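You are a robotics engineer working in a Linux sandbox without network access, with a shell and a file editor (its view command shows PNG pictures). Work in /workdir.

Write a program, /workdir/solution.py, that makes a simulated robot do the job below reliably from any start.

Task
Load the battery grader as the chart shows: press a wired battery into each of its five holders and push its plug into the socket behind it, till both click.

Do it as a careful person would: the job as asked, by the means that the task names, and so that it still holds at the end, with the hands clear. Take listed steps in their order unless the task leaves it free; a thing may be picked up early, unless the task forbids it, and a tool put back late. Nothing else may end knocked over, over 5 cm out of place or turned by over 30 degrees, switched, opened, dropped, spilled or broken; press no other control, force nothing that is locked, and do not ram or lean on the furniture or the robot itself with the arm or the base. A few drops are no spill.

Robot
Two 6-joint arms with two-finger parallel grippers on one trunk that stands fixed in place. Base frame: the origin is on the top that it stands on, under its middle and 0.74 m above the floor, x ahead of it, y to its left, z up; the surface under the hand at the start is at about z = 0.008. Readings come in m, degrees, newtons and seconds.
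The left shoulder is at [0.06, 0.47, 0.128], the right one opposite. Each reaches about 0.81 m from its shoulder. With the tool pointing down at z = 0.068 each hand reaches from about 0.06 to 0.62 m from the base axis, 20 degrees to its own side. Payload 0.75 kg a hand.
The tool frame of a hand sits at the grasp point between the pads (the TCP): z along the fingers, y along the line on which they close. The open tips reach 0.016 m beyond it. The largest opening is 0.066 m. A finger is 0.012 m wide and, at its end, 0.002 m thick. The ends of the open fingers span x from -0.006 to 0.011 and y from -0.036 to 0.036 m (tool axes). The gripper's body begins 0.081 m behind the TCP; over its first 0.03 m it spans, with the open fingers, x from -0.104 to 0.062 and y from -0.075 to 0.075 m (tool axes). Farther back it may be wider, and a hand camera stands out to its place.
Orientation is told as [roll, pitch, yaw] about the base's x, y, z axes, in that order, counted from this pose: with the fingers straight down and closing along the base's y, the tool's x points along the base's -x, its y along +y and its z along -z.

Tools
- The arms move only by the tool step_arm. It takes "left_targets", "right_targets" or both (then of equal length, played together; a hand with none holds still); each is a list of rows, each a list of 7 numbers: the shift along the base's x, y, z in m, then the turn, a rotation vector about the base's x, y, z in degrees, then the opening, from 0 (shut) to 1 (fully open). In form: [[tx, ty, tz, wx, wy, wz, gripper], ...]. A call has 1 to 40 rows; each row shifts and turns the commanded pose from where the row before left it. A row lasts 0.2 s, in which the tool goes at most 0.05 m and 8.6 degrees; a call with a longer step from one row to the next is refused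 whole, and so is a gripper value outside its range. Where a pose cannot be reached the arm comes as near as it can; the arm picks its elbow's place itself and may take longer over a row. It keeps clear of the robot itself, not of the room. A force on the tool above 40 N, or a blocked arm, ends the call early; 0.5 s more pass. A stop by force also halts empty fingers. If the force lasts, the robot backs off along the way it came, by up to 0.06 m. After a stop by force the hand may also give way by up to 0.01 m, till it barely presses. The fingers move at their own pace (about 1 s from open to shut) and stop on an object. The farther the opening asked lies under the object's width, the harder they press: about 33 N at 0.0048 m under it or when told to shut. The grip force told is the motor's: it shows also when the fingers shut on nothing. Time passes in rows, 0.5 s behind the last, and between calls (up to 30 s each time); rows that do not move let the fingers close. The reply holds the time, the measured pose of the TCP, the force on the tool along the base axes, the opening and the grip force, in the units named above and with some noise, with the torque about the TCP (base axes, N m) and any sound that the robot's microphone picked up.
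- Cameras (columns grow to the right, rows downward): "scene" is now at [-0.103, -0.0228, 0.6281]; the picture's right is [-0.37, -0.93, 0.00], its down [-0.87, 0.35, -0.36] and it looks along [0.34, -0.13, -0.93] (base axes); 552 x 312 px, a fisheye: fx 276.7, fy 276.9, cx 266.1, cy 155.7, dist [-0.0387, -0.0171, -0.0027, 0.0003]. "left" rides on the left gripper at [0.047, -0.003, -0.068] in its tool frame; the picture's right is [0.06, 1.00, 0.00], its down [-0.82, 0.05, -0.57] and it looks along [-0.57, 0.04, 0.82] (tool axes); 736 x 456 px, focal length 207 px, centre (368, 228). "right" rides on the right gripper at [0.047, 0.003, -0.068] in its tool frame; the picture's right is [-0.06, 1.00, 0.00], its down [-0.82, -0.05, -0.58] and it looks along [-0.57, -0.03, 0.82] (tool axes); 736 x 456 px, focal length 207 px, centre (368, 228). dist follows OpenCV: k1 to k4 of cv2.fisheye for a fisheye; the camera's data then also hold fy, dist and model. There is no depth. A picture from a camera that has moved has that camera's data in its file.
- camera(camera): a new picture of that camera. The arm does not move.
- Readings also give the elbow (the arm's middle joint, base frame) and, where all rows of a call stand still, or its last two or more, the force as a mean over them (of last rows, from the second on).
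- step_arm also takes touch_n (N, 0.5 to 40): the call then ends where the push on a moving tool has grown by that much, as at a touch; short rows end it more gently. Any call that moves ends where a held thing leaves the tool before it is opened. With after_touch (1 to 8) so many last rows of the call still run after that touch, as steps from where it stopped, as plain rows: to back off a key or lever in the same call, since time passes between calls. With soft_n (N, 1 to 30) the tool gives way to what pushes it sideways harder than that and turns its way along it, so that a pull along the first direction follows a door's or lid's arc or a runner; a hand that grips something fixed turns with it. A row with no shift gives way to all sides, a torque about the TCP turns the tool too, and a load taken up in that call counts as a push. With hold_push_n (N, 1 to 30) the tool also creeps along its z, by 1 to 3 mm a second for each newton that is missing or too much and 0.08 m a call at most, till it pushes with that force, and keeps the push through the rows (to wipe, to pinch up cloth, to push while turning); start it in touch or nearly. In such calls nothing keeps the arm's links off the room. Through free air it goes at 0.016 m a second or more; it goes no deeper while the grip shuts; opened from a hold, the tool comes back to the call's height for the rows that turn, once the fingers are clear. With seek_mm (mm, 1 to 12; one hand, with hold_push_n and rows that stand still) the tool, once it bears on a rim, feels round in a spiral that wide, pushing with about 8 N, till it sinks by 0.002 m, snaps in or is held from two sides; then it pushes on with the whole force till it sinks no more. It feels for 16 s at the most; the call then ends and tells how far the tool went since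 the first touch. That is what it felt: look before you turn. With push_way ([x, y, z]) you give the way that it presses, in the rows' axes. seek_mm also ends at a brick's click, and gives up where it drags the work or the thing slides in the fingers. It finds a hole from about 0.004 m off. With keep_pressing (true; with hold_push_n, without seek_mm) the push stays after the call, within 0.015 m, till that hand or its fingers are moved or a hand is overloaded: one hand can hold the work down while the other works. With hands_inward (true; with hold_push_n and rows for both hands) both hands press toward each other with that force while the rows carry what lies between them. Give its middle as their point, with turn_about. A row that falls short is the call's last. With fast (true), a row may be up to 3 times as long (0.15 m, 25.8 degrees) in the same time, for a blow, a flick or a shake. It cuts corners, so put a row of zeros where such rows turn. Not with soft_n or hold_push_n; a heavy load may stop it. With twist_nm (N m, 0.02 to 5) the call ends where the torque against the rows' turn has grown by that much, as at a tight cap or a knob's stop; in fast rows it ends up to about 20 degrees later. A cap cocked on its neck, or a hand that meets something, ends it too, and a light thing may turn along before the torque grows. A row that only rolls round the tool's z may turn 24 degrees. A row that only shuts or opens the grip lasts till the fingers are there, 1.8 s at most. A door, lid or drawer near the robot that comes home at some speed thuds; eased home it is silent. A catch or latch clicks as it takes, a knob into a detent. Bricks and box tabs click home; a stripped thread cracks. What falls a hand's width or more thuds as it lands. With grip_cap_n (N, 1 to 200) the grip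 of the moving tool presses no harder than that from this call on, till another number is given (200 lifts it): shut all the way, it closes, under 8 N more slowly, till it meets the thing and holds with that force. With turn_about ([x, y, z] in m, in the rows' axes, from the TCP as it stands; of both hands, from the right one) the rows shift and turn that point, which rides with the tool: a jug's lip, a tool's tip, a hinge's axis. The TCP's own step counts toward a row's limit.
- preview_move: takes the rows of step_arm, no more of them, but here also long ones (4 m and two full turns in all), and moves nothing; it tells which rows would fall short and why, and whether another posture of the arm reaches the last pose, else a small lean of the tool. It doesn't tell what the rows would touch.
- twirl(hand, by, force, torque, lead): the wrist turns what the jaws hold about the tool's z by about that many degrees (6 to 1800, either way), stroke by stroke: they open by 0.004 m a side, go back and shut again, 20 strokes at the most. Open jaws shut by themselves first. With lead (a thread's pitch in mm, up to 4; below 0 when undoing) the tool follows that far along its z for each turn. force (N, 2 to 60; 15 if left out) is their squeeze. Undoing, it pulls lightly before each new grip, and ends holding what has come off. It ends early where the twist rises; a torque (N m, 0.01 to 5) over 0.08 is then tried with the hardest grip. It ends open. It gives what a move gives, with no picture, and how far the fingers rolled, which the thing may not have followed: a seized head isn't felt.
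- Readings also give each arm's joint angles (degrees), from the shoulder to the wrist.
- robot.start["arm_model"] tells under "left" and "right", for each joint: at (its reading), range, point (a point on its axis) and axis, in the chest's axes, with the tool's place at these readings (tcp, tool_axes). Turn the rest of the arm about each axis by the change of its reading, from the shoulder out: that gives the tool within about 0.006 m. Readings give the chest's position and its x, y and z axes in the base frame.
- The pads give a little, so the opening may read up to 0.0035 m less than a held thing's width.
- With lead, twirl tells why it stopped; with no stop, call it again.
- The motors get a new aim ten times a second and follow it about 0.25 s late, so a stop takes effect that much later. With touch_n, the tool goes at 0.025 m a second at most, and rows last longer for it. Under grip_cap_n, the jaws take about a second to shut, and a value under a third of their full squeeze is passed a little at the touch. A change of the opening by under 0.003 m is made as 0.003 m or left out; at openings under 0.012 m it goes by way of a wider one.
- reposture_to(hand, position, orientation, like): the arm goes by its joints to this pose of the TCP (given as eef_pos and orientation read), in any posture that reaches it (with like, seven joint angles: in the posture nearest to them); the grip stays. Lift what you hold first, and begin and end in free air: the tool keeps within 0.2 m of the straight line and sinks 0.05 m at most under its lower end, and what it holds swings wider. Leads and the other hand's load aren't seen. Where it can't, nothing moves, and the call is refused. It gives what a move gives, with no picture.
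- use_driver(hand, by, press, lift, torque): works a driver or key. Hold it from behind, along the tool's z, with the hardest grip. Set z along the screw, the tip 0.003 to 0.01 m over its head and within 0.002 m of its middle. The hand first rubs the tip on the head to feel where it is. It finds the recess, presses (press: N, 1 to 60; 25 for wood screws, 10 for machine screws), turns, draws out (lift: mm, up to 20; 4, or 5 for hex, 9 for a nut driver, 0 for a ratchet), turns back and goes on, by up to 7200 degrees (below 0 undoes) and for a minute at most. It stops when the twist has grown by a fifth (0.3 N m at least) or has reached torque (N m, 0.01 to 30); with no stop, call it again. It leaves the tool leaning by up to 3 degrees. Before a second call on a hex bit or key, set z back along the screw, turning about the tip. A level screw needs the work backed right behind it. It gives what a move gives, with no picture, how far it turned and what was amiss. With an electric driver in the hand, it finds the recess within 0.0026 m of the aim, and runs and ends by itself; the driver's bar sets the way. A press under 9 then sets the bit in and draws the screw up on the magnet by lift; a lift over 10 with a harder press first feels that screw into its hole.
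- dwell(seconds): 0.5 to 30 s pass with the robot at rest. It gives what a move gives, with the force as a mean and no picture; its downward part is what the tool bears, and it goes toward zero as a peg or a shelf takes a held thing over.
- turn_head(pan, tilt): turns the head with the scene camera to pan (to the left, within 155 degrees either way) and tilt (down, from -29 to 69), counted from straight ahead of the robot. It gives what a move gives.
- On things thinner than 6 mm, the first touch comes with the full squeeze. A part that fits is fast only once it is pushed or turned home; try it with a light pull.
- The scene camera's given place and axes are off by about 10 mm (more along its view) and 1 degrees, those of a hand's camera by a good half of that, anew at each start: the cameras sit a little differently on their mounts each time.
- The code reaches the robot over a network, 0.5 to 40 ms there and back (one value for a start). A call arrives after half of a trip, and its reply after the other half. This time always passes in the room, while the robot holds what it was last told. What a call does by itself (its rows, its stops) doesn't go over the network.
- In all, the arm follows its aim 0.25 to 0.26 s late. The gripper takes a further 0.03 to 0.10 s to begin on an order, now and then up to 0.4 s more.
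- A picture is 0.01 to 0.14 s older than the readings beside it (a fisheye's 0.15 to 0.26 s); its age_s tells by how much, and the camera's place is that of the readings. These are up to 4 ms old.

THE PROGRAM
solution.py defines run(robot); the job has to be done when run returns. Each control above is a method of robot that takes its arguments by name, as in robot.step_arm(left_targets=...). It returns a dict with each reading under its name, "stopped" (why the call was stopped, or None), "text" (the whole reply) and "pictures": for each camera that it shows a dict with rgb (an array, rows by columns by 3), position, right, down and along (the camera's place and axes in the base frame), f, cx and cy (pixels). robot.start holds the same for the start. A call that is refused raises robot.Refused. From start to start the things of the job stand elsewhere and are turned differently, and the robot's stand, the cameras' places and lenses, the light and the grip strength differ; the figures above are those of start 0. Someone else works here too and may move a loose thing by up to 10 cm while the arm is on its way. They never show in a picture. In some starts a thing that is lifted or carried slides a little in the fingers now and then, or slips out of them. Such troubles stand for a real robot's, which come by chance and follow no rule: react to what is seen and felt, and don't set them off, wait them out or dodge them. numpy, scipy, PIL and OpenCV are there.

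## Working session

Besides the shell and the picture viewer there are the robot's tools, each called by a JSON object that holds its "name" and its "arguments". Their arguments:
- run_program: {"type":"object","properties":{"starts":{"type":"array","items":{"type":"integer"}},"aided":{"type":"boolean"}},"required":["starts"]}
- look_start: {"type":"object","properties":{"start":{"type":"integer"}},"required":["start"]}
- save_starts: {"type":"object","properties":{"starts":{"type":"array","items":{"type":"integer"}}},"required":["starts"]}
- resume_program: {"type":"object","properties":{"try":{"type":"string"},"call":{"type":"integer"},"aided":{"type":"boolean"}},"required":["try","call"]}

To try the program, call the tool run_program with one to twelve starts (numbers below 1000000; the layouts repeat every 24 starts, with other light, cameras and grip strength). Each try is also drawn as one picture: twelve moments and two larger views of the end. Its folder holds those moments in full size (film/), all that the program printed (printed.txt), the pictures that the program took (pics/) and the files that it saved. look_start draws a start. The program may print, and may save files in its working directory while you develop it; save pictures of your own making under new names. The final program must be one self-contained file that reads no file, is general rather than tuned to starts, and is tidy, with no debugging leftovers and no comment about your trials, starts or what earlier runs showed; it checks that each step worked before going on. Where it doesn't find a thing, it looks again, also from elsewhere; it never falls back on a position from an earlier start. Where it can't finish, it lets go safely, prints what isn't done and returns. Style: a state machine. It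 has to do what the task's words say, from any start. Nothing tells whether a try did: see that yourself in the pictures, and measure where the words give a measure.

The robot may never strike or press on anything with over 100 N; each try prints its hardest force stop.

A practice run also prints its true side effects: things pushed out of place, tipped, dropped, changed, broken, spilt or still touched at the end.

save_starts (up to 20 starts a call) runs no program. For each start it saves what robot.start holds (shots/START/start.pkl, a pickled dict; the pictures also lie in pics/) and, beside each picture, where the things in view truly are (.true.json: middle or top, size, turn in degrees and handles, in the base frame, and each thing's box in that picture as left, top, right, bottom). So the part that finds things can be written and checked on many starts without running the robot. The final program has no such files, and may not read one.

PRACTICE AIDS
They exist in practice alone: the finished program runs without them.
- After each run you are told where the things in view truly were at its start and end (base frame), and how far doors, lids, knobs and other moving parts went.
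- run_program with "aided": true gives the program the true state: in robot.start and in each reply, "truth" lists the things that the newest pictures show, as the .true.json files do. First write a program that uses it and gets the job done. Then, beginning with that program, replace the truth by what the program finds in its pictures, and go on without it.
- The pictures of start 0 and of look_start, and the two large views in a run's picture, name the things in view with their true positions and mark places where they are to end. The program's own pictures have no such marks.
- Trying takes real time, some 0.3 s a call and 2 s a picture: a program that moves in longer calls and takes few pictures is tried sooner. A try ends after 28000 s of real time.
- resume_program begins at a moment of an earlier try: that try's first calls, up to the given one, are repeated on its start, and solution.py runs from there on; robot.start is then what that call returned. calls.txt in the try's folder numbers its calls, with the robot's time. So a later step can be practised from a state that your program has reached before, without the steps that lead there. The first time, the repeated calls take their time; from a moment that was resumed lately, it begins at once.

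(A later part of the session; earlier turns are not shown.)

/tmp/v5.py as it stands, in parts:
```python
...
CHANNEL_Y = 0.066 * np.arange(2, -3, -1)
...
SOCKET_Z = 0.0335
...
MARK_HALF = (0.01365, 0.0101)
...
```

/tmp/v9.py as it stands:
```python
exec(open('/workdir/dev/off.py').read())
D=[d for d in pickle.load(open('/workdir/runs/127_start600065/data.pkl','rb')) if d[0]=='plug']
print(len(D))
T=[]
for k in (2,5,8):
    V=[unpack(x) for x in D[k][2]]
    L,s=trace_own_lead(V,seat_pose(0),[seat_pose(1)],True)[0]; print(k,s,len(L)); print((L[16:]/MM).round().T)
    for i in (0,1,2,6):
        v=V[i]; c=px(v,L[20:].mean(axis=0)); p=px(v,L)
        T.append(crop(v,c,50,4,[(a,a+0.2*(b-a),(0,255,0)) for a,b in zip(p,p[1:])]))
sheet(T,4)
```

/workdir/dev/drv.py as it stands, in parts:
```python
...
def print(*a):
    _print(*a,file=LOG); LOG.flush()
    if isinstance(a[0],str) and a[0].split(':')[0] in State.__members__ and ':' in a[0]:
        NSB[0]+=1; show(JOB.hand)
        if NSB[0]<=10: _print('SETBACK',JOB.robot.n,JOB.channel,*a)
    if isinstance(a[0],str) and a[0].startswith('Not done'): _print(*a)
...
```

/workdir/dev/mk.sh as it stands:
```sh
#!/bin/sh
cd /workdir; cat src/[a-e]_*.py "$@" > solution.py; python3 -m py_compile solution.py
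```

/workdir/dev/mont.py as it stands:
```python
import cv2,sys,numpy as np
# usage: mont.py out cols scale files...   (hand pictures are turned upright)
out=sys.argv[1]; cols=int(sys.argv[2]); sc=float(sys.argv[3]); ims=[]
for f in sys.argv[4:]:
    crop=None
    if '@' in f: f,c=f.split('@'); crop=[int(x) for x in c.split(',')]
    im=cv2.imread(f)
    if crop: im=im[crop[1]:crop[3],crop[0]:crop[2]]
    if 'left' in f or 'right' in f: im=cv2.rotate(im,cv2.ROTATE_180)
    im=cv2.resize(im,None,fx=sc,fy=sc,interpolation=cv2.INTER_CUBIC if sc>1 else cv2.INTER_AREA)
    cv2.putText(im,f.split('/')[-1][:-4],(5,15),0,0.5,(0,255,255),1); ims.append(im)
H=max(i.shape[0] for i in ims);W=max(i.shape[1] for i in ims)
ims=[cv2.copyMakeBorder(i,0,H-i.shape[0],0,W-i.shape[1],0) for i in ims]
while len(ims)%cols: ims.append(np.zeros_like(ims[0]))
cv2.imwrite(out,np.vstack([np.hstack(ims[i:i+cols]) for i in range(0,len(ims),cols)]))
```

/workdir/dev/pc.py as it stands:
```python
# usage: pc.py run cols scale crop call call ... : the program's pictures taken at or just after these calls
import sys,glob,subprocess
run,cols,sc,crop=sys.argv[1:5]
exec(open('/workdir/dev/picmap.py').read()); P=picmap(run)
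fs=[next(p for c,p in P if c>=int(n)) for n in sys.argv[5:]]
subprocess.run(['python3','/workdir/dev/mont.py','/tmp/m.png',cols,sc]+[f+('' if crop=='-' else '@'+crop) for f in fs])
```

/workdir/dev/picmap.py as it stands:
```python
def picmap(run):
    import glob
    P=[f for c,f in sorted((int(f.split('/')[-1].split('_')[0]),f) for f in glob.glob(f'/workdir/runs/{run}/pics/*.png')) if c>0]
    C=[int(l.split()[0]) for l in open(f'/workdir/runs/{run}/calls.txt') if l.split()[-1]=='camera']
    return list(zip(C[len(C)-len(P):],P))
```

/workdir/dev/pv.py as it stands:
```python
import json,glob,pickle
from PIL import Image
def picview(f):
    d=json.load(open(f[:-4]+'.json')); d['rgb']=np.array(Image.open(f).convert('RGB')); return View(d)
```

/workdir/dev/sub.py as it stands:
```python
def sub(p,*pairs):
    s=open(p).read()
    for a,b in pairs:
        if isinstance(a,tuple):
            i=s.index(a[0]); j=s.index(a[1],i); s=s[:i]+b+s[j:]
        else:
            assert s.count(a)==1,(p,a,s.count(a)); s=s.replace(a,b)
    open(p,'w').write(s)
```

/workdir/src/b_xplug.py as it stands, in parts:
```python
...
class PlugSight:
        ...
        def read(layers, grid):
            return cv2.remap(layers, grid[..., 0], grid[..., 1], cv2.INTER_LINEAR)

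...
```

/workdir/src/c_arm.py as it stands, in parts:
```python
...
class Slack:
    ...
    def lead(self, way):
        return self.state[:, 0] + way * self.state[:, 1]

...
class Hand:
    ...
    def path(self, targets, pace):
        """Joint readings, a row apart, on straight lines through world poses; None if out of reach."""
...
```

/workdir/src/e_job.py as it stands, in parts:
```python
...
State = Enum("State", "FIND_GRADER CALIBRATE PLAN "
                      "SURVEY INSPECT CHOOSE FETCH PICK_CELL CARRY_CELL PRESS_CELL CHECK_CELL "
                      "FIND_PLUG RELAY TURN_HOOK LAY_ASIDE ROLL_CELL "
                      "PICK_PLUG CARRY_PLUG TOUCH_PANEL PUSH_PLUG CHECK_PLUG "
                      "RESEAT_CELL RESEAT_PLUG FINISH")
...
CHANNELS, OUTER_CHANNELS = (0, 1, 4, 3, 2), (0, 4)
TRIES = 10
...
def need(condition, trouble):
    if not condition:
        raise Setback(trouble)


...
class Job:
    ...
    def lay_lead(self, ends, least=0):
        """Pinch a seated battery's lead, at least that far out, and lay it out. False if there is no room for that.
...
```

```bash
cd /workdir && cp bak/final_v8.py solution.py; cut -c1-200 $(ls -d runs/1[2-9][0-9]_* | tail -1)/log.txt | grep -v "seat 0\|CHECK_CELL"
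```

```text
CALIBRATE 0 left None
    115 [ 0.0126 -0.0079  0.0436 -0.001  -0.0007 -0.0016]
    106 [ 0.017   0.0187  0.0207  0.0029 -0.0063  0.0005]
PLAN 18 right None
FIND_PLUG 26 left 0
    lead 3 0.51 0 [ 0.112  0.043 -0.023]
    plug 3 [110.9 174.1  14.1] [ 10.3  25.4 -75.2] -26
    lead 6 0.51 0 [ 0.116  0.032 -0.012]
    plug 6 [105.  160.6  14.3] [-176.1   -1.4   67.7] 154
PICK_PLUG 44 left 0
RELAY 44 left 0
LAY_ASIDE 44 left 0
    pinch 0.092 [ 94.2 174.5  48.3] [ 2.7 39.1  0. ] [  3. -15.   0.] [100.  -0.   0.]
    clings [0. 0.]
FIND_PLUG 66 left 0
    lead 3 0.51 0 [ 0.058  0.096 -0.021]
    plug 3 [ 60.2 217.8   9. ] [-68.9   6.8  56.4] 61
PICK_PLUG 75 left 0
RELAY 75 left 0
    pinch 0.121 [ 51.5 214.3  17.2] [80.9 40.2  0. ] [ 81. -15.   0.] [-0. 20.  0.]
    clings [0. 0.]
FIND_PLUG 98 left 0
    lead 3 0.53 0 [ 0.057  0.09  -0.023]
    plug 3 [ 57.5 210.5   6.4] [-67.8   0.8  49.8] 99
PICK_PLUG 107 left 0
RELAY 107 left 0
    pinch 0.088 [ 56.3 196.4  44.3] [102.5  37.   -0. ] [103. -15.   0.] [-0. 20.  0.]
    clings [0.     0.0319]
FIND_PLUG 128 left 0
    lead 3 0.47 0 [ 0.116  0.043 -0.022]
    plug 3 [111.2 174.8  15.4] [  7.8  28.  -74.7] -9
    lead 6 0.48 0 [ 0.113  0.041 -0.014]
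    plug 6 [106.2 167.3  13.8] [-133.     0.2   48.9] 111
PICK_PLUG 146 left 0
RELAY 146 left 0
TURN_HOOK 146 left 0
    roll -90 15
    0:(-0.0 0.0 5.0|1) 3:(0.0 -0.1 4.8|7) 7:(-0.0 -0.1 4.7|10) 11:(-0.2 -0.1 4.6|11) 15:(-0.4 0.0 4.5|16) 19:(-0.5 -0.1 4.4|21) 23:(-0.6 -0.1 4.4|24) 27:(-0.7 -0.2 4.2|28)
FIND_PLUG 175 left 0
    lead 3 0.44 0 [ 0.119  0.051 -0.023]
    plug 3 [112.6 177.   15.7] [  6.8  28.5 -35.9] -28
    lead 6 0.44 0 [ 0.114  0.048 -0.02 ]
    plug 6 [110.5 172.2  10.4] [-132.1   -6.4   23.1] 81
PICK_PLUG 193 left 0
RELAY 193 left 0
TURN_HOOK 193 left 0
    roll -90 15
    0:(0.0 -0.1 5.1|6) 3:(0.0 -0.1 5.0|11) 7:(-0.1 -0.2 5.0|14) 11:(-0.1 -0.2 4.8|16) 15:(-0.3 -0.3 4.8|20) 19:(-0.3 -0.3 4.8|26) 23:(-0.4 -0.3 4.7|28) 27:(-0.6 -0.4 4.5|32)
FIND_PLUG 222 left 0
    lead 3 0.37 0 [0.081 0.038 0.049]
    plug 3 [ 84.6 166.6  62.1] [-131.5  -35.8   44.5] -4
    lead 6 0.33 0 [ 0.065  0.043 -0.005]
    plug 6 [ 58.6 171.5  13.5] [178.6  -0.9 -28.3] 67
    lead 9 0.26 0 [ 0.124  0.041 -0.013]
    plug 9 [116.2 165.9  15. ] [-141.8   -3.4  -48.8] 136
PICK_PLUG 251 left 0
RELAY 251 left 0
LAY_ASIDE 251 left 0
    pinch 0.112 [101.8 179.6  11.4] [-31.4   9.8   0. ] [-31.  10.   0.] [100.  -0.   0.]
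    clings [0. 0.]
```

```bash
cd /workdir && python3 - <<'EOF'
import glob,re,os
rows=[]
for d in sorted(glob.glob('runs/*_start*')):
    if int(d[5:8])<72 or not os.path.exists(d+'/log.txt'): continue
    ev=[]; st=None
    for l in open(d+'/log.txt'):
        m=re.match(r'([A-Z_]+) \d+ \w+ (\w+)',l)
        if m:
            st,ch=m.groups()
            if st=='FIND_PLUG': ev.append(dict(ch=ch,acts=[]))
            elif ev and st in('TURN_HOOK','LAY_ASIDE','ROLL_CELL','CARRY_PLUG'): ev[-1]['acts'].append(st[:5])
        elif ev and re.match(r'    plug \d+ \[',l): ev[-1]['plug']=[round(float(x)) for x in re.findall(r'-?\d+\.?\d*',l)[1:]]
        elif ev and st=='RELAY' and l.startswith('    pinch'): ev[-1]['pinch']=float(l.split()[1])
    for i,e in enumerate(ev):
        if 'pinch' in e and 'plug' in e:
            n=next((x for x in ev[i+1:] if x['ch']==e['ch'] and 'plug' in x),None)
            if n: rows.append((e['pinch'],d[5:8],int(d.split('start')[1])%24,e['ch'],e['plug'],n['plug'],n['acts'] or ('pinch' in n and 'relay')))
for r in sorted(rows): print(*r)
EOF
```

```text
0.074 078 13 0 [84, 203, 4, 50, -15, -24, 188] [107, 186, 4, 20, 2, 12, 89] relay
0.076 076 13 1 [103, 139, 11, 30, 2, -3, 70] [104, 131, 37, 2, 28, -2, 46] False
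0.076 126 17 0 [102, 158, 14, 4, 12, 0, 127] [111, 175, 15, 31, 22, 19, 63] relay
0.08 076 13 0 [55, 74, 73, 171, -26, -62, -11] [123, 130, 64, -53, -14, 25, 112] ['ROLL_']
0.083 078 13 0 [107, 186, 4, 20, 2, 12, 89] [102, 187, 9, 50, 16, 3, 107] ['CARRY']
0.084 073 13 2 [123, 1, 65, -18, -43, -16, 40] [146, -13, 74, -14, -17, -8, 70] ['CARRY']
0.088 074 13 2 [129, 2, 76, -154, -35, -74, 2] [146, -18, 73, -18, -19, -5, 63] ['CARRY']
0.088 108 13 2 [126, 12, 77, 166, -36, 12, 9] [128, -33, 64, -67, -44, 58, 136] ['ROLL_']
0.088 127 17 0 [50, 196, 20, 114, 0, -12, -60] [104, 176, 15, 4, 3, 88, 4] relay
0.088 127 17 0 [104, 176, 15, 4, 3, 88, 4] [105, 176, 14, -3, 0, 89, 11] ['TURN_']
0.088 128 17 0 [58, 210, 6, -68, 1, 50, 99] [106, 167, 14, -133, 0, 49, 111] ['TURN_']
0.096 102 12 4 [111, -118, 20, -124, 15, -60, 138] [97, -128, 25, -143, 16, -64, 92] relay
0.099 102 12 4 [97, -128, 25, -143, 16, -64, 92] [107, -136, 17, -151, 11, -54, 126] relay
0.1 100 12 4 [112, -117, 18, -126, 13, -59, 83] [112, -124, 17, -129, 8, -58, 89] relay
0.1 120 13 0 [100, 177, 28, 122, 36, -24, 6] [111, 188, 24, 87, 69, 50, 10] relay
0.108 120 13 0 [111, 188, 24, 87, 69, 50, 10] [116, 185, 17, 135, -30, -6, -2] ['TURN_']
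0.113 076 16 0 [124, 165, 62, -65, -53, 17, 79] [138, 116, 69, -60, -11, 20, 147] ['ROLL_']
0.12 076 13 1 [103, 137, 12, 34, 2, 4, 54] [123, 57, 68, -46, -22, 0, 192] relay
0.12 104 12 4 [64, -52, 36, 90, -18, -26, -2] [137, -115, 80, 5, 48, -73, 59] ['ROLL_']
0.121 128 17 0 [60, 218, 9, -69, 7, 56, 61] [58, 210, 6, -68, 1, 50, 99] relay
0.124 076 13 1 [123, 57, 68, -46, -22, 0, 192] [137, 78, 65, 5, -11, -19, 123] ['CARRY']
0.124 076 16 0 [11, 26, 17, -26, 17, 13, 193] [133, 121, 72, -7, 22, 84, 92] ['ROLL_']
0.124 078 12 3 [80, -140, 14, -34, -20, 54, 79] [136, -99, 64, 20, -1, -8, 66] ['CARRY']
0.124 120 11 4 [151, -109, 70, 19, -14, 0, 32] [150, -129, 66, 6, 1, -2, 46] ['CARRY']
0.128 076 13 1 [110, 77, 18, -82, -7, 41, 69] [145, 82, 64, 23, 0, -5, 104] ['CARRY']
0.128 078 14 0 [112, 172, 12, 60, -4, -1, 140] [139, 146, 64, 40, -4, -9, 106] ['CARRY']
0.128 078 16 0 [18, 25, 16, -18, 10, 18, 266] [129, 129, 74, 10, 26, -50, 72] ['ROLL_']
0.128 103 12 4 [115, -167, 15, 113, -6, -3, 149] [142, -159, 64, 65, -5, -11, 138] ['CARRY']
0.128 108 13 1 [110, -30, 22, -61, 27, 36, 82] [137, 66, 65, -5, 2, 3, 74] ['CARRY']
0.128 120 11 1 [150, 63, 78, 2, -22, 16, 27] [148, 75, 71, 20, -21, -12, 58] ['CARRY']
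0.128 120 13 0 [93, 207, 9, -20, 14, 91, 87] [134, 153, 66, -40, 3, -40, 102] ['ROLL_']
0.128 126 17 0 [111, 175, 15, 31, 22, 19, 63] [138, 136, 64, -1, -5, 5, 126] ['CARRY']
```

```bash
cd /workdir && cmp solution.py bak/final_v8.py && echo same && wc -l solution.py && ls runs | tail -5 && ls bak
```

```text
same
2130 solution.py
124_start600070
124_start600071
126_start600065
127_start600065
128_start600065
final_v1.py
final_v2.py
final_v3.py
final_v4.py
final_v5.py
final_v6.py
final_v7.py
final_v8.py
sol_before_ctx15.py
src_046
src_052
src_059
src_066
src_072
src_078
src_v1
src_v5
src_v6
```

```bash
cd /workdir && python3 dev/final.py /tmp/v9.py; diff bak/final_v8.py /tmp/v9.py
```

```text
once: ['calibrate', 'carry_cell', 'carry_plug', 'check_cell', 'check_plug', 'fetch', 'find_plug', 'finish', 'inspect', 'lay_aside', 'pick_cell', 'pick_plug', 'press_cell', 'push_plug', 'reseat_cell', 'reseat_plug', 'roll_cell', 'touch_panel', 'turn_hook']
undefined: set()
attributes never read: set()
2167 lines; over 120: 0 over 130: 0 max 120
623a624
> LIKELY_PLUG, SURE_PLUG = 42, 55  # scores of a plug in three pictures
753c754,765
<     """The pose and score of the plug at the far end of a lead, and the trace that leads to it."""
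---
>     """The pose and score of the plug at the far end of a lead, and the trace that leads to it.
> 
>     A plug that is not in line with the trace is sought all round its end, since a trace stops at a sharp kink;
>     but only low down, where none of the grader's labels can pass for it.
>     """
>     def best_from(starts):
>         fits = [(*fit_plug(coarse, rolled(start, roll * DEG), spread, 250), trace)
>                 for start, trace in starts for roll in (0, 60, -60)]
>         fits.sort(key=lambda fit: -fit[1])
>         fits = [(*fit_plug(fine, plug, spread / 2, 500), trace) for plug, _, trace in fits[:3]]
>         return max(fits, key=lambda fit: fit[1])
> 
761,765c773,777
<     fits = [(*fit_plug(coarse, rolled(end, roll * DEG), spread, 250), lead)
<             for lead, end in zip(leads, ends) for roll in (0, 60, -60)]
<     fits.sort(key=lambda fit: -fit[1])
<     fits = [(*fit_plug(fine, plug, spread / 2, 500), lead) for plug, _, lead in fits[:3]]
<     return max(fits, key=lambda fit: fit[1])
---
>     in_line = best_from(zip(ends, leads))
>     if in_line[1] > LIKELY_PLUG or lead[-1, 2] > SOCKET_Z + MARK_HALF[1]:
>         return in_line
>     kinked = best_from((flat_pose(lead[-2], yaw * DEG) @ pose(None, 0.007 * AHEAD), lead) for yaw in range(0, 360, 30))
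>     return kinked if kinked[1] > SURE_PLUG else in_line
770c782
<     length = np.linalg.norm(np.diff(np.vstack([lead[:-3:3], plug[:3, 3]]), axis=0), axis=1).sum()
---
>     length = np.linalg.norm(np.diff(np.vstack([lead[:-3:3], lead[-4], plug[:3, 3]]), axis=0), axis=1).sum()
1239c1251,1252
<                       "FIND_PLUG RELAY TURN_HOOK ROLL_CELL PICK_PLUG CARRY_PLUG TOUCH_PANEL PUSH_PLUG CHECK_PLUG "
---
>                       "FIND_PLUG RELAY TURN_HOOK LAY_ASIDE ROLL_CELL "
>                       "PICK_PLUG CARRY_PLUG TOUCH_PANEL PUSH_PLUG CHECK_PLUG "
1242c1255
< CHANNELS = (0, 1, 4, 3, 2)
---
> CHANNELS, OUTER_CHANNELS = (0, 1, 4, 3, 2), (0, 4)
1896c1909,1910
<             if score > (55 if stations is None else 42) and not foreign and belongs(self.views, self.plug, self.lead):
---
>             found = score > (LIKELY_PLUG if stations else SURE_PLUG)
>             if found and not foreign and belongs(self.views, self.plug, self.lead):
1901,1902c1915,1916
<     def relay(self):
<         """Lay a lead whose plug cannot be taken straight ahead, up to the top of the grader.
---
>     def lay_lead(self, ends, least=0):
>         """Pinch a seated battery's lead, at least that far out, and lay it out. False if there is no room for that.
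1904c1918
<         If that has not helped twice, the lead ends in a hook, and only a pinch close to the plug will do.
---
>         For the length up to the pinch, `ends` gives tool poses to choose from, counted from the lead's root.
1907,1909d1920
<         hooked = self.failures["relay", self.channel] % 5 > 1
<         self.failures["relay", self.channel] += 1
<         self.failures["in a row", self.goal] = 0
1912,1914c1923
<             for height, tilt in product((0.048, 0.06), (20, 0, 35)):
<                 place = root + 0.91 * length * unit(np.array([0.11, 0, height]))
<                 yield self.swing(tool, TIP - (0, 0, 0.005), length, tip_pose(place, 0, tilt * DEG))
---
>             return (self.swing(tool, TIP - (0, 0, 0.005), length, shifted(end, *root)) for end in ends(length))
1917c1926
<         pieces = [piece for piece in lone_pieces(self.views, self.lead, fixed) if not hooked or piece[0] > 0.118]
---
>         pieces = [piece for piece in lone_pieces(self.views, self.lead, fixed) if piece[0] > least]
1919,1921c1928,1929
<         if hooked and not route:
<             return State.TURN_HOOK
<         need(route, "there is no room for the fingers at the lead")
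---
>         if not route:
>             return False
1925c1933,1951
<         return State.CHECK_CELL if self.failures[self.goal] < TRIES else State.PLAN
---
>         return True
> 
>     def relay(self):
>         """Lay a lead whose plug cannot be taken straight ahead, up to the top of the grader.
> 
>         If that has not helped twice, the lead ends in a hook, and only a pinch close to the plug will do.
>         """
>         tries = self.failures["relay", self.channel] % 5
>         self.failures["relay", self.channel] += 1
>         self.failures["in a row", self.goal] = 0
> 
>         def ends(length):
>             return (tip_pose(0.91 * length * unit(np.array([0.11, 0, height])), 0, tilt * DEG)
>                     for height, tilt in product((0.048, 0.06), (20, 0, 35)))
> 
>         if self.lay_lead(ends, 0.118 if tries > 1 else 0):
>             return State.CHECK_CELL if self.failures[self.goal] < TRIES else State.PLAN
>         need(tries > 1, "there is no room for the fingers at the lead")
>         return State.LAY_ASIDE if tries == 4 and self.channel in OUTER_CHANNELS else State.TURN_HOOK
1929a1956,1966
>         return State.CHECK_CELL
> 
>     def lay_aside(self):
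>         """Lay a hooked lead out on the bench beside the grader, where there is room around its plug."""
>         outward = np.sign(CHANNEL_Y[self.channel])
> 
>         def ends(length):
>             return (tip_pose((0.1 * length, 0.85 * length * outward, 0.005), outward * yaw * DEG, tilt * DEG)
>                     for yaw, tilt in product((100, 80, 60), (0, -15, 15)))
> 
>         need(self.lay_lead(ends), "there is no room for the fingers at the lead")
```

```bash
cd /workdir && grep -n "def " src/e_job.py | head -80 && sed -n '/def find_plug/,/def touch_panel/p' src/e_job.py
```

```text
50:def need(condition, trouble):
55:def squared(held):
62:def plug_hold(plug, angles):
70:def plug_grasps(plug):
86:def pinches(hand, piece, plugged):
99:def can_carry(hand, tools):
107:    def __init__(self, spot, side):
112:    def lies_at(self, spot):
115:    def holder(self):
120:    def tail(self):
124:    def curled(self):
128:    def tucked(self):
133:    def lies_under(self, other):
148:    def __init__(self, robot):
161:    def rise(self, hand, height=TRAVEL_Z):
165:    def park(self, hand):
175:    def take(self, hand):
182:    def hands_for(self, thing):
186:    def come_near(self, hand, tool, opening, onward):
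198:    def pinch_lead(self, hands, pieces, routes):
215:    def holds(self, widths):
218:    def take_hold(self, tool, widths):
225:    def press_home(self, forces):
231:    def lead_clings(self):
243:    def release(self, opening):
256:    def scene(self, pan):
263:    def look_at(self, place, stations):
271:    def new_spots(self, view, known):
278:    def see_cell(self, view, guess, radius, heights):
291:    def follow_lead(self, views, cell, rivals=()):
302:    def see_held_cell(self):
316:    def see_held_plug(self):
330:    def find_grader(self):
344:    def calibrate(self):
369:    def plan(self):
393:    def survey(self):
413:    def inspect(self):
436:    def holders_for_curled(self, batteries, free):
438:        def cost(battery, channel):
450:    def troubles_at(self, battery):
453:    def choose(self):
480:    def open_strip(self):
487:        def room(end):
495:    def fetch(self):
501:        def routes(tool, _):
517:    def holding(self, cell, held):
522:    def laying_path(self, grasp, held):
535:    def pick_cell(self):
560:    def carry_cell(self):
569:    def press_cell(self):
587:    def check_cell(self):
610:    def roll_and_press(self, angle):
627:    def swing(self, tool, point, length, end):
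646:    def plugging_path(self, hand, plug, held):
659:    def find_plug(self):
686:    def lay_lead(self, ends, least=0):
693:        def routes(tool, length):
706:    def relay(self):
715:        def ends(length):
724:    def turn_hook(self):
729:    def lay_aside(self):
733:        def ends(length):
740:    def roll_cell(self):
746:    def come_to_plug(self):
758:    def see_plug(self, guess, doubt):
768:    def pick_plug(self):
796:    def carry_plug(self):
805:    def nose_at(self, depth, height=0):
809:    def touch_panel(self):
831:    def push_plug(self):
849:    def check_plug(self):
870:    def reseat_cell(self):
880:    def reseat_plug(self):
893:    def finish(self):
903:    def let_go(self):
928:    def step(self, state):
942:def run(robot):
    def find_plug(self):
        """Follow a seated battery's lead to its plug."""
        seat, home = seat_pose(self.channel), socket_pose(self.channel)
        self.take(self.hands_for(home)[0])
        if self.seated[self.channel].tail()[0] < 0.12:
            self.views = self.look_at((0.05, seat[1, 3], PLATE_Z), STEEP)
        else:
            self.views = self.look_at((0.15, seat[1, 3], TOP_Z), SLANT)
        need(len(self.views) > 1, "the lead cannot be looked at")
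        for stations in (None, STEEP, SLANT):
            if stations:
                self.views += self.look_at(self.lead[-1], stations)
            neighbours = [seat_pose(other) for other in self.seated if abs(other - self.channel) == 1]
            traces = self.follow_lead(self.views, seat, neighbours)
            self.plug, score, self.lead = locate_plug(self.views, traces)
            note("plug", len(self.views), pp(self.plug), round(score))
            keep("plug", self.plug, self.views)
            off_socket = np.linalg.norm(apply(self.plug, NOSE_TIP) - apply(home, PLUG_NOSE[0] * AHEAD))
            if off_socket < 4 * MM and self.plug[0, 0] > 0.95:
                return State.CHECK_PLUG
            foreign = any(np.linalg.norm(between(socket_pose(other), self.plug)[3:]) < 0.012 for other in self.plugged)
            found = score > (LIKELY_PLUG if stations else SURE_PLUG)
            if found and not foreign and belongs(self.views, self.plug, self.lead):
                return State.RELAY if self.failures["in a row", self.goal] > 1 else State.PICK_PLUG
        self.plug, self.lead = None, traces[0][0]
        return State.RELAY

    def lay_lead(self, ends, least=0):
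        """Pinch a seated battery's lead, at least that far out, and lay it out. False if there is no room for that.

        For the length up to the pinch, `ends` gives tool poses to choose from, counted from the lead's root.
        """
        root = apply(seat_pose(self.channel), CELL_HALF * AHEAD)

        def routes(tool, length):
            return (self.swing(tool, TIP - (0, 0, 0.005), length, shifted(end, *root)) for end in ends(length))

        fixed = [trace_lead(self.views, seat_pose(other))[0][0] for other in self.plugged]
        pieces = [piece for piece in lone_pieces(self.views, self.lead, fixed) if piece[0] > least]
        route = self.pinch_lead(self.hands_for(socket_pose(self.channel)), pieces, routes)
        if not route:
            return False
        need(self.hand.move(*route[:-1], pace=0.012) and self.hand.move(route[-1], pace=0.008), "the lead is caught")
        self.failures[self.goal] += 1
        self.release(0.024)
        return True

    def relay(self):
        """Lay a lead whose plug cannot be taken straight ahead, up to the top of the grader.

        If that has not helped twice, the lead ends in a hook, and only a pinch close to the plug will do.
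        """
        tries = self.failures["relay", self.channel] % 5
        self.failures["relay", self.channel] += 1
        self.failures["in a row", self.goal] = 0

        def ends(length):
            return (tip_pose(0.91 * length * unit(np.array([0.11, 0, height])), 0, tilt * DEG)
                    for height, tilt in product((0.048, 0.06), (20, 0, 35)))

        if self.lay_lead(ends, 0.118 if tries > 1 else 0):
            return State.CHECK_CELL if self.failures[self.goal] < TRIES else State.PLAN
        need(tries > 1, "there is no room for the fingers at the lead")
        return State.LAY_ASIDE if tries == 4 and self.channel in OUTER_CHANNELS else State.TURN_HOOK

    def turn_hook(self):
        """Roll a battery in its holder, which lays a hook in its lead on its side, toward the middle."""
        self.roll_and_press(np.pi / 2 if self.channel > 2 else -np.pi / 2)
        return State.CHECK_CELL

    def lay_aside(self):
        """Lay a hooked lead out on the bench beside the grader, where there is room around its plug."""
        outward = np.sign(CHANNEL_Y[self.channel])

        def ends(length):
            return (tip_pose((0.1 * length, 0.85 * length * outward, 0.005), outward * yaw * DEG, tilt * DEG)
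                    for yaw, tilt in product((100, 80, 60), (0, -15, 15)))

        need(self.lay_lead(ends), "there is no room for the fingers at the lead")
        return State.CHECK_CELL

    def roll_cell(self):
        """Roll a battery in its holder, which turns its plug flat by way of the lead."""
        self.failures["roll", self.channel] += 1
        self.roll_and_press(-twist(self.plug))
        return State.CHECK_CELL

    def come_to_plug(self):
        """Bring a hand close to the best grasp on the plug that it can carry on from. Gives that grasp, or None."""
        home = socket_pose(self.channel)
        for (plug, angles), hand in product(plug_grasps(self.plug), self.hands_for(home)):
            hold = plug_hold(plug, angles)
            grasp, held = plug @ hold, squared(inv(hold))
            path = self.plugging_path(hand, grasp @ held, held)
            if (is_clear(grasp, 0.021, self.plugged) and can_carry(hand, [grasp] + path)
                    and hand.can_link([home @ inv(held)]) and self.come_near(hand, grasp, 0.03, path)):
                return plug, angles, hold
        return None

    def see_plug(self, guess, doubt):
        """The pose of the plug before the open fingers."""
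        view = self.hand.look()
        self.hand.find_grader(view)
        plug, score = fit_plug(sights_of([view], (2, 1.3, 0.8)), guess, np.r_[5 * DEG, doubt, 5 * DEG, [1.5 * MM] * 3])
        note("pregrasp", pp(plug), round(score))
        keep("pregrasp", plug, [view])
        need(score > 12, "the plug is no longer where it was")
        return plug

    def pick_plug(self):
        """Take the plug by its sides, looking at it again on the way down."""
        may_roll = self.failures["roll", self.channel] < 4 + self.failures["relay", self.channel]
        for _ in range(2):
            if self.plug[2, 3] > TOP_Z and abs(twist(self.plug)) > 20 * DEG and may_roll:
                return State.ROLL_CELL
            grasp = self.come_to_plug()
            if grasp is None:
                return State.RELAY
            guess, angles, hold = grasp
            self.plug = self.see_plug(guess, 10 * DEG)
            askew = angles[::2].any() and np.linalg.norm(between(guess, self.plug)[:3]) > 10 * DEG
            if not askew and self.hand.can_link([self.plug @ hold]):
                break
        hand = self.hand
        hand.opening = 0.022
        for _ in range(3):
            hand.settle(drawn_back(self.plug @ hold, 0.008), 1 * MM, 4)
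            guess, self.plug = self.plug, self.see_plug(self.plug, 5 * DEG)
            if np.linalg.norm(apply(self.plug @ hold, TIP) - apply(guess @ hold, TIP)) < 2.5 * MM:
                break
        plug = self.plug
        deeper = plug_hold(plug, angles)
        self.take_hold(plug @ (hold if deeper is None else deeper), PLUG_GRIP)
        note("width", hand.value("width"), (angles / DEG).round(), (apply(inv(plug), hand.tip()) / MM).round(1))
        self.held = squared(inv(hand.tool()) @ plug)
        return State.CARRY_PLUG

    def carry_plug(self):
        """Bring the plug before its socket, and see how it lies in the fingers."""
        hand = self.hand
        *over, front = self.plugging_path(hand, hand.tool() @ self.held, self.held)
        need(hand.move(*over, pace=0.012) and hand.settle(over[-1], 4 * MM, 3) and hand.move(front, pace=0.012),
             "the way to the socket is blocked")
        self.held, self.touches = self.see_held_plug().pose, 0
        return State.TOUCH_PANEL

    def nose_at(self, depth, height=0):
        """The tool pose that has the plug's nose that deep in the panel and that far over the socket's middle."""
        return shifted(socket_pose(self.channel), x=PLUG_BODY[1, 0] - NOSE_TIP[0] + depth, z=height) @ inv(self.held)

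    def touch_panel(self):
```

```bash
cd /workdir && cat dev/midres.py && cat runs/124_start600065/printed.txt | head -60
```

```text
# usage: midres.py RUN START plugged curled [maxfail]: a dev build that goes on from the middle of a final-build run (all seated)
import sys; run_,n_,chs,curl_,mf_=sys.argv[1],sys.argv[2],eval(sys.argv[3]),eval(sys.argv[4]),int(sys.argv[5])
exec(open('/workdir/dev/off.py').read()); exec(open('/workdir/dev/pv.py').read())
class R: pass
r=R(); r.start=pickle.load(open(f'/workdir/shots/{n_}/start.pkl','rb')); job=Job(r)
s=picview(picmap(run_)[0][1]); s.camera=s.told; row=find_holder_row(s,(0.28,0),(0.3,0.4)); job.scene_fix=righted(s.told,row)@inv(s.told)
for h in job.hands.values():
    h.stand=inv(flat_pose((*row[0],0),row[1])); assert h.find_mount(View(r.start['pictures'][h.side]))
job.seated={c:Battery(seat_pose(c),'left') for c in range(5)}; job.plugged=set(chs); job.clicked=set(chs)
for c,b in job.seated.items(): b.pose=seat_pose(c); b.lead=apply(b.pose,np.array([[0.03,0,0],[0.06 if c in curl_ else 0.17,0,0]]))
if len(sys.argv)>6:
    for c in eval(sys.argv[6]): del job.seated[c]
    job.towed_to=[pose(None,(x,y,0)) for x in (0.02,0.15) for y in np.arange(-0.45,0.46,0.05)]
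open('/tmp/e1.py','w').write('RESUME=(0,%r)\n'%base64.b64encode(zlib.compress(frozen(job,State.CALIBRATE)))+'''
def calibrate(self):
    rng=np.random.default_rng(0)
    for hand in self.hands.values(): hand.reply=self.robot.start; hand.command=hand.reading()
    for hand in self.hands.values():
        side=SIDES[hand.side]; self.take(hand); hand.move(hand.leaning(tip_pose((0,side*0.1,0.16)),(0,0,0))); v=hand.look(); best=(0,None)
        for k in range(600):
            g=nudged(v.camera,rng.normal(size=6)*np.r_[[3*DEG]*3,[0.008]*3]); f=Fit(v,grader_outline,g,np.eye(4),np.r_[[4*DEG]*3,[12*MM]*3],(14,8,5,3,2),g[:3,3])
            if f.count>best[0]: best=f.count,inv(f.pose)@g
        note(best[0],between(v.camera,best[1])); hand.find_grader(v,best[1],(8,5,3,2))
        for place,yaw,tilt in CALIBRATION:
            if hand.move(hand.leaning(tip_pose(np.multiply(place,(1,side,1)),side*yaw,tilt))): hand.find_grader(hand.look(),reaches=(12,6,3,2))
    return State.PLAN
Job.calibrate=calibrate
def STOP(job,state): return state in (State.PLAN,State.CHECK_CELL) and (sum(job.failures[c] for c in range(5))>=%d or set(%r)<=job.plugged)
'''%(mf_,curl_))
os.system('sh /workdir/dev/mk.sh dev/x_dev.py dev/drv.py /tmp/e1.py')
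PICK_PLUG: the plug is no longer where it was
PICK_PLUG: the fingers do not have it by its sides
Not done: CH 1 is not plugged in.
```

```bash
cd /workdir && cp -r src bak/src_v9a && cat > /tmp/s.py <<'EOF'
exec(open("dev/sub.py").read())
sub("src/e_job.py",
('''        If that has not helped twice, the lead ends in a hook, and only a pinch close to the plug will do.
        """
        tries = self.failures["relay", self.channel] % 5
''','''        If that has not helped twice, the lead ends in a hook, and only a pinch close to the plug will do. So it is
        with a plug down by the panel, which at an outer channel can be laid aside instead.
        """
        hooked = self.failures["relay", self.channel] % 5 > 1
        cornered = (self.channel in OUTER_CHANNELS and not self.failures["aside", self.channel]
                    and self.lead[-1, 2] < SOCKET_Z + MARK_HALF[1])
'''),
('''        if self.lay_lead(ends, 0.118 if tries > 1 else 0):
            return State.CHECK_CELL if self.failures[self.goal] < TRIES else State.PLAN
        need(tries > 1, "there is no room for the fingers at the lead")
        return State.LAY_ASIDE if tries == 4 and self.channel in OUTER_CHANNELS else State.TURN_HOOK
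''','''        if self.lay_lead(ends, 0.118 if hooked or cornered else 0):
            return State.CHECK_CELL if self.failures[self.goal] < TRIES else State.PLAN
        need(hooked or cornered, "there is no room for the fingers at the lead")
        return State.LAY_ASIDE if cornered else State.TURN_HOOK
'''),
('''        outward = np.sign(CHANNEL_Y[self.channel])
''','''        self.failures["aside", self.channel] += 1
        outward = np.sign(CHANNEL_Y[self.channel])
'''))
EOF
python3 /tmp/s.py && python3 dev/midres.py 124_start600065 600065 "[]" "[0]" 3 && sed -n 310,330p runs/124_start600065/calls.txt | cut -c1-160
```

```text
310 324.1 s step_arm
311 325.0 s step_arm
312 325.9 s step_arm
313 326.8 s step_arm
314 327.7 s step_arm
315 329.2 s step_arm
316 330.1 s step_arm
317 331.4 s step_arm
318 332.9 s step_arm
319 332.9 s preview_move
320 334.5 s step_arm
321 334.5 s camera
322 334.5 s preview_move
323 336.6 s step_arm
324 336.6 s camera
325 336.7 s preview_move
326 338.4 s step_arm
327 338.4 s camera
328 338.4 s preview_move
329 339.8 s step_arm
330 339.8 s camera
```

{"name": "resume_program", "arguments": {"try": "124_start600065", "call": 318}}

```text
start 600065: the program ran to its end; ended at 536 s after 154 calls; force stops 0; side effects: none; picture: runs/129_start600065/film.png
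truly, at the start (base frame, m): red battery lead middle [0.23, 0.396, 0.003]; wired battery middle [0.151, 0.334, 0.009], turned -56.0 degrees; white lead plug middle [0.3, 0.435, 0.004], turned -56.0 degrees; red battery lead middle [0.302, 0.229, 0.003]; wired battery middle [0.208, 0.264, 0.009], turned -115.0 degrees; white lead plug middle [0.37, 0.188, 0.004], turned -115.0 degrees; red battery lead middle [0.356, 0.278, 0.022]; wired battery middle [0.28, 0.289, 0.009], turned -102.0 degrees; white lead plug middle [0.41, 0.289, 0.004], turned -98.0 degrees; red battery lead middle [0.28, -0.309, 0.003]; wired battery middle [0.18, -0.314, 0.009], turned -82.0 degrees; white lead plug middle [0.358, -0.288, 0.004], turned -82.0 degrees; red battery lead middle [0.409, -0.415, 0.003]; wired battery middle [0.309, -0.413, 0.009], turned -96.0 degrees; white lead plug middle [0.488, -0.432, 0.004], turned -96.0 degrees; loading chart middle [0.671, 0.082, 0.133], turned -91.0 degrees
truly, at the end (base frame, m): red battery lead middle [0.423, 0.043, 0.039]; wired battery middle [0.329, 0.036, 0.021], turned -90.0 degrees; red battery lead middle [0.425, -0.019, 0.042]; wired battery middle [0.331, -0.03, 0.021], turned -90.0 degrees; red battery lead middle [0.415, 0.111, 0.052]; wired battery middle [0.331, 0.102, 0.022], turned -90.0 degrees; white lead plug middle [0.482, 0.111, 0.069], turned -118.0 degrees; red battery lead middle [0.423, -0.108, 0.041]; wired battery middle [0.329, -0.096, 0.021], turned -90.0 degrees; red battery lead middle [0.424, -0.151, 0.041]; wired battery middle [0.33, -0.162, 0.021], turned -90.0 degrees; white lead plug middle [0.491, -0.155, 0.083], turned -85.0 degrees; loading chart middle [0.671, 0.082, 0.133], turned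 -91.0 degrees
SETBACK 49 0 PICK_PLUG: the plug is no longer where it was
SETBACK 150 0 PICK_PLUG: the fingers do not get around it
seated [0, 1, 2, 3, 4] plugged set() MB 223
```

```bash
cd /workdir && cut -c1-200 runs/129_start600065/log.txt | head -80; ls runs/129_start600065/pics | tr '\n' ' ' | sed 's/[0-9a-z_]*\.json//g' | cut -c1-1500
```

```text
CALIBRATE 0 left None
    125 [ 0.0157 -0.0027  0.0449  0.     -0.0014 -0.0008]
    125 [ 0.0146  0.018   0.02    0.0028 -0.006   0.0008]
PLAN 18 right None
CHECK_CELL 18 right None
    seat 0 [ 1.  -0.3] [(48, np.float64(-0.103), [0.4, -0.7]), (52, np.float64(0.097), [1.5, 0.2])]
FIND_PLUG 26 left 0
    lead 3 0.43 0 [ 0.103  0.026 -0.014]
    plug 3 [101.  157.4  15.5] [ 5.4 14.6  5.3] 62
PICK_PLUG 35 left 0
    pregrasp [101.4 163.   11.6] [10.2 -9.2  0. ] 61
    pregrasp [101.6 168.4  12.9] [  9.  -16.2   3.1] 34
    pregrasp [101.3 171.2  13.8] [ 10.3 -14.6   2. ] -8
PICK_PLUG: the plug is no longer where it was
    left tip [104.3 168.9  19.2] rot [  7.  -46.    7.9] F [0.5 0.7 0.6] w 0.022 g 0.0 n 49
PLAN 53 left 0
CHECK_CELL 53 left 0
    seat 0 [ 1.  -0.5] [(49, np.float64(-0.104), [0.4, -1.2]), (50, np.float64(0.098), [1.5, 0.3])]
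FIND_PLUG 59 left 0
    lead 3 0.43 0 [ 0.078  0.054 -0.022]
    plug 3 [ 74.9 184.4   9.9] [55.  16.8 25.8] 132
PICK_PLUG 68 left 0
RELAY 68 left 0
    pinch 0.128 [ 67.6 171.2  13.2] [74.3 31.2 -0. ] [ 74. -15.   0.] [-0. 20.  0.]
    clings [0. 0.]
CHECK_CELL 84 left 0
    seat 0 [ 1.  -0.6] [(51, np.float64(-0.102), [0.4, -1.3]), (49, np.float64(0.1), [1.5, 0.1])]
FIND_PLUG 91 left 0
    lead 3 0.46 0 [0.148 0.009 0.038]
    plug 3 [141.9 140.2  65.5] [-23.7  -7.6  41.6] 151
PICK_PLUG 100 left 0
ROLL_CELL 100 left 0
    roll -42 15
    0:(0.0 0.0 5.0|3) 3:(-0.0 -0.1 5.0|4) 7:(-0.1 -0.1 4.9|10) 11:(-0.2 -0.1 4.8|13) 15:(-0.3 -0.0 4.8|14) 19:(-0.4 -0.1 4.7|18) 23:(-0.5 -0.2 4.6|23) 27:(-0.6 -0.0 4.6|27)
CHECK_CELL 122 left 0
    seat 0 [0.7 0. ] [(49, np.float64(-0.104), [-0.0, -0.3]), (51, np.float64(0.098), [1.3, 0.4])]
FIND_PLUG 129 left 0
    lead 3 0.44 0 [0.147 0.016 0.037]
    plug 3 [142.4 147.7  65. ] [-28.7 -11.1  19.8] 138
PICK_PLUG 138 left 0
    pregrasp [142.9 147.3  63.9] [-31.9 -18.3  18.2] 36
    pregrasp [142.2 148.   63.1] [-31.7 -17.3  12.9] 14
PICK_PLUG: the fingers do not get around it
    left tip [148.  139.1  65.2] rot [ -9.7 -47.2 -30.6] F [-12.1   5.9  12. ] w 0.0217 g 0.2 n 150
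PLAN 154 left 0
 358_left.png  361_left.png  363_left.png  365_left.png  369_right.png  372_right.png  374_right.png  376_right.png  381_left.png  384_left.png  387_left.png  390_left.png  393_left.png  398_left.png  403_left.png  408_left.png  416_left.png  419_left.png  422_left.png  425_left.png  428_left.png  432_left.png  445_left.png  449_left.png  452_left.png  455_left.png  458_left.png  461_left.png  466_left.png  489_left.png  492_left.png  495_left.png  498_left.png  501_left.png  505_left.png  508_left.png 
```

```bash
cd /workdir && python3 dev/pc.py 129_start600065 3 1 - 398 403 408 495 505 508 2>&1 | tail -2
```

```text
        ~~~~^^^^^^^^^^^^^^^^^^^^^^^^^^^^^
StopIteration
```

View /tmp/m.png

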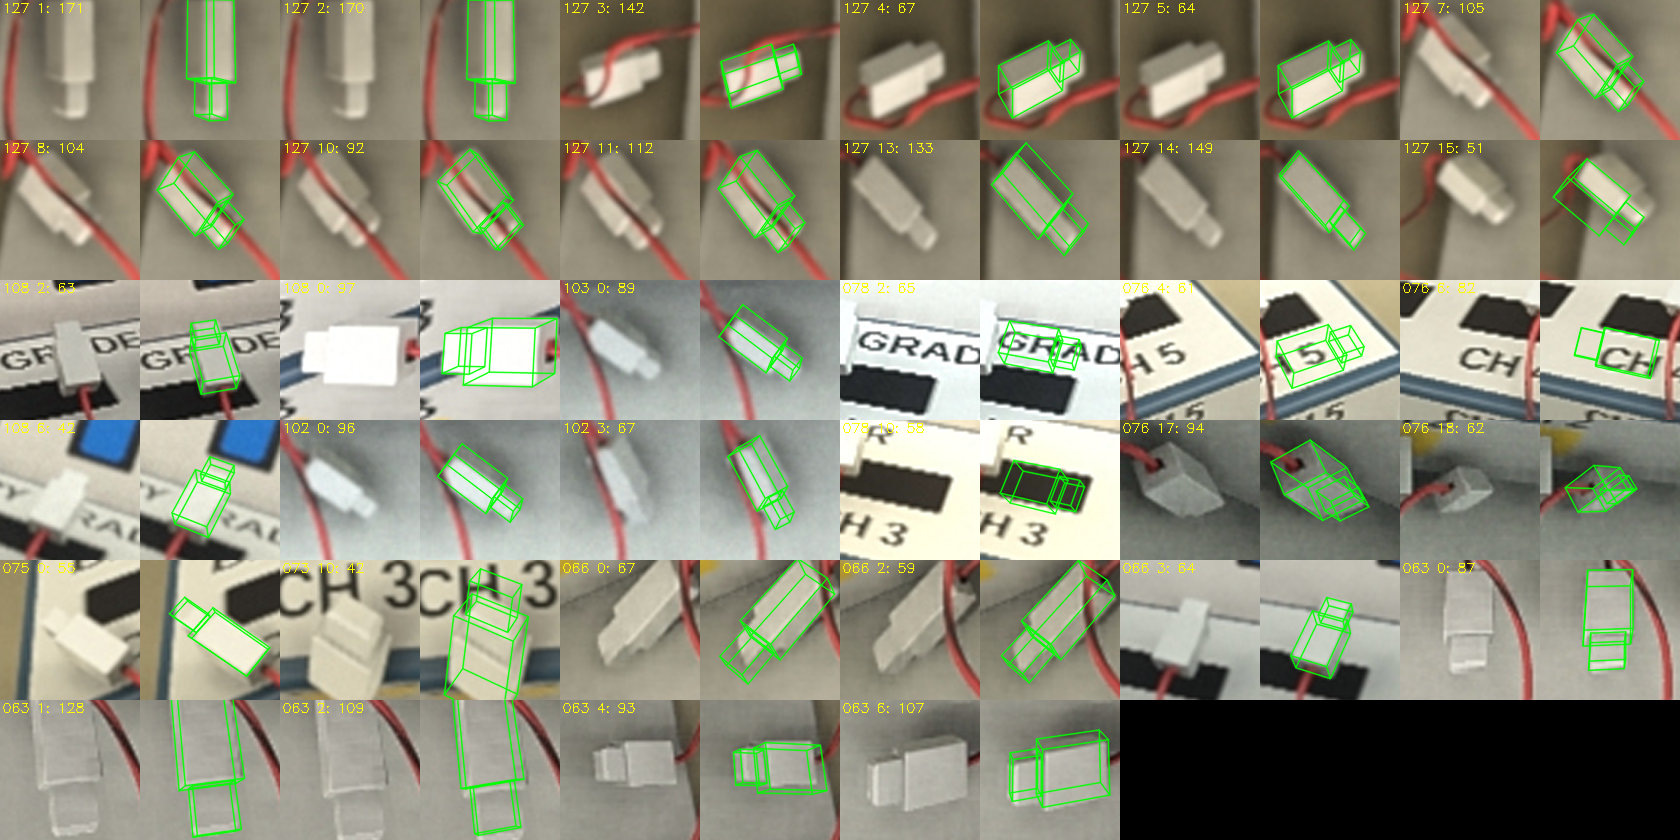

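```bash
cd /workdir && python3 - <<'EOF'
import cv2,numpy as np
ims=[cv2.imread(f'runs/129_start600065/pics/{n}_left.png') for n in (398,403,408,495,505,508)]
ims=[cv2.resize(i[80:380,200:540],None,fx=1.7,fy=1.7) for i in ims]
cv2.imwrite('/tmp/m.png',np.vstack([np.hstack(ims[:3]),np.hstack(ims[3:])]))
EOF
```

```text
(no output)
```

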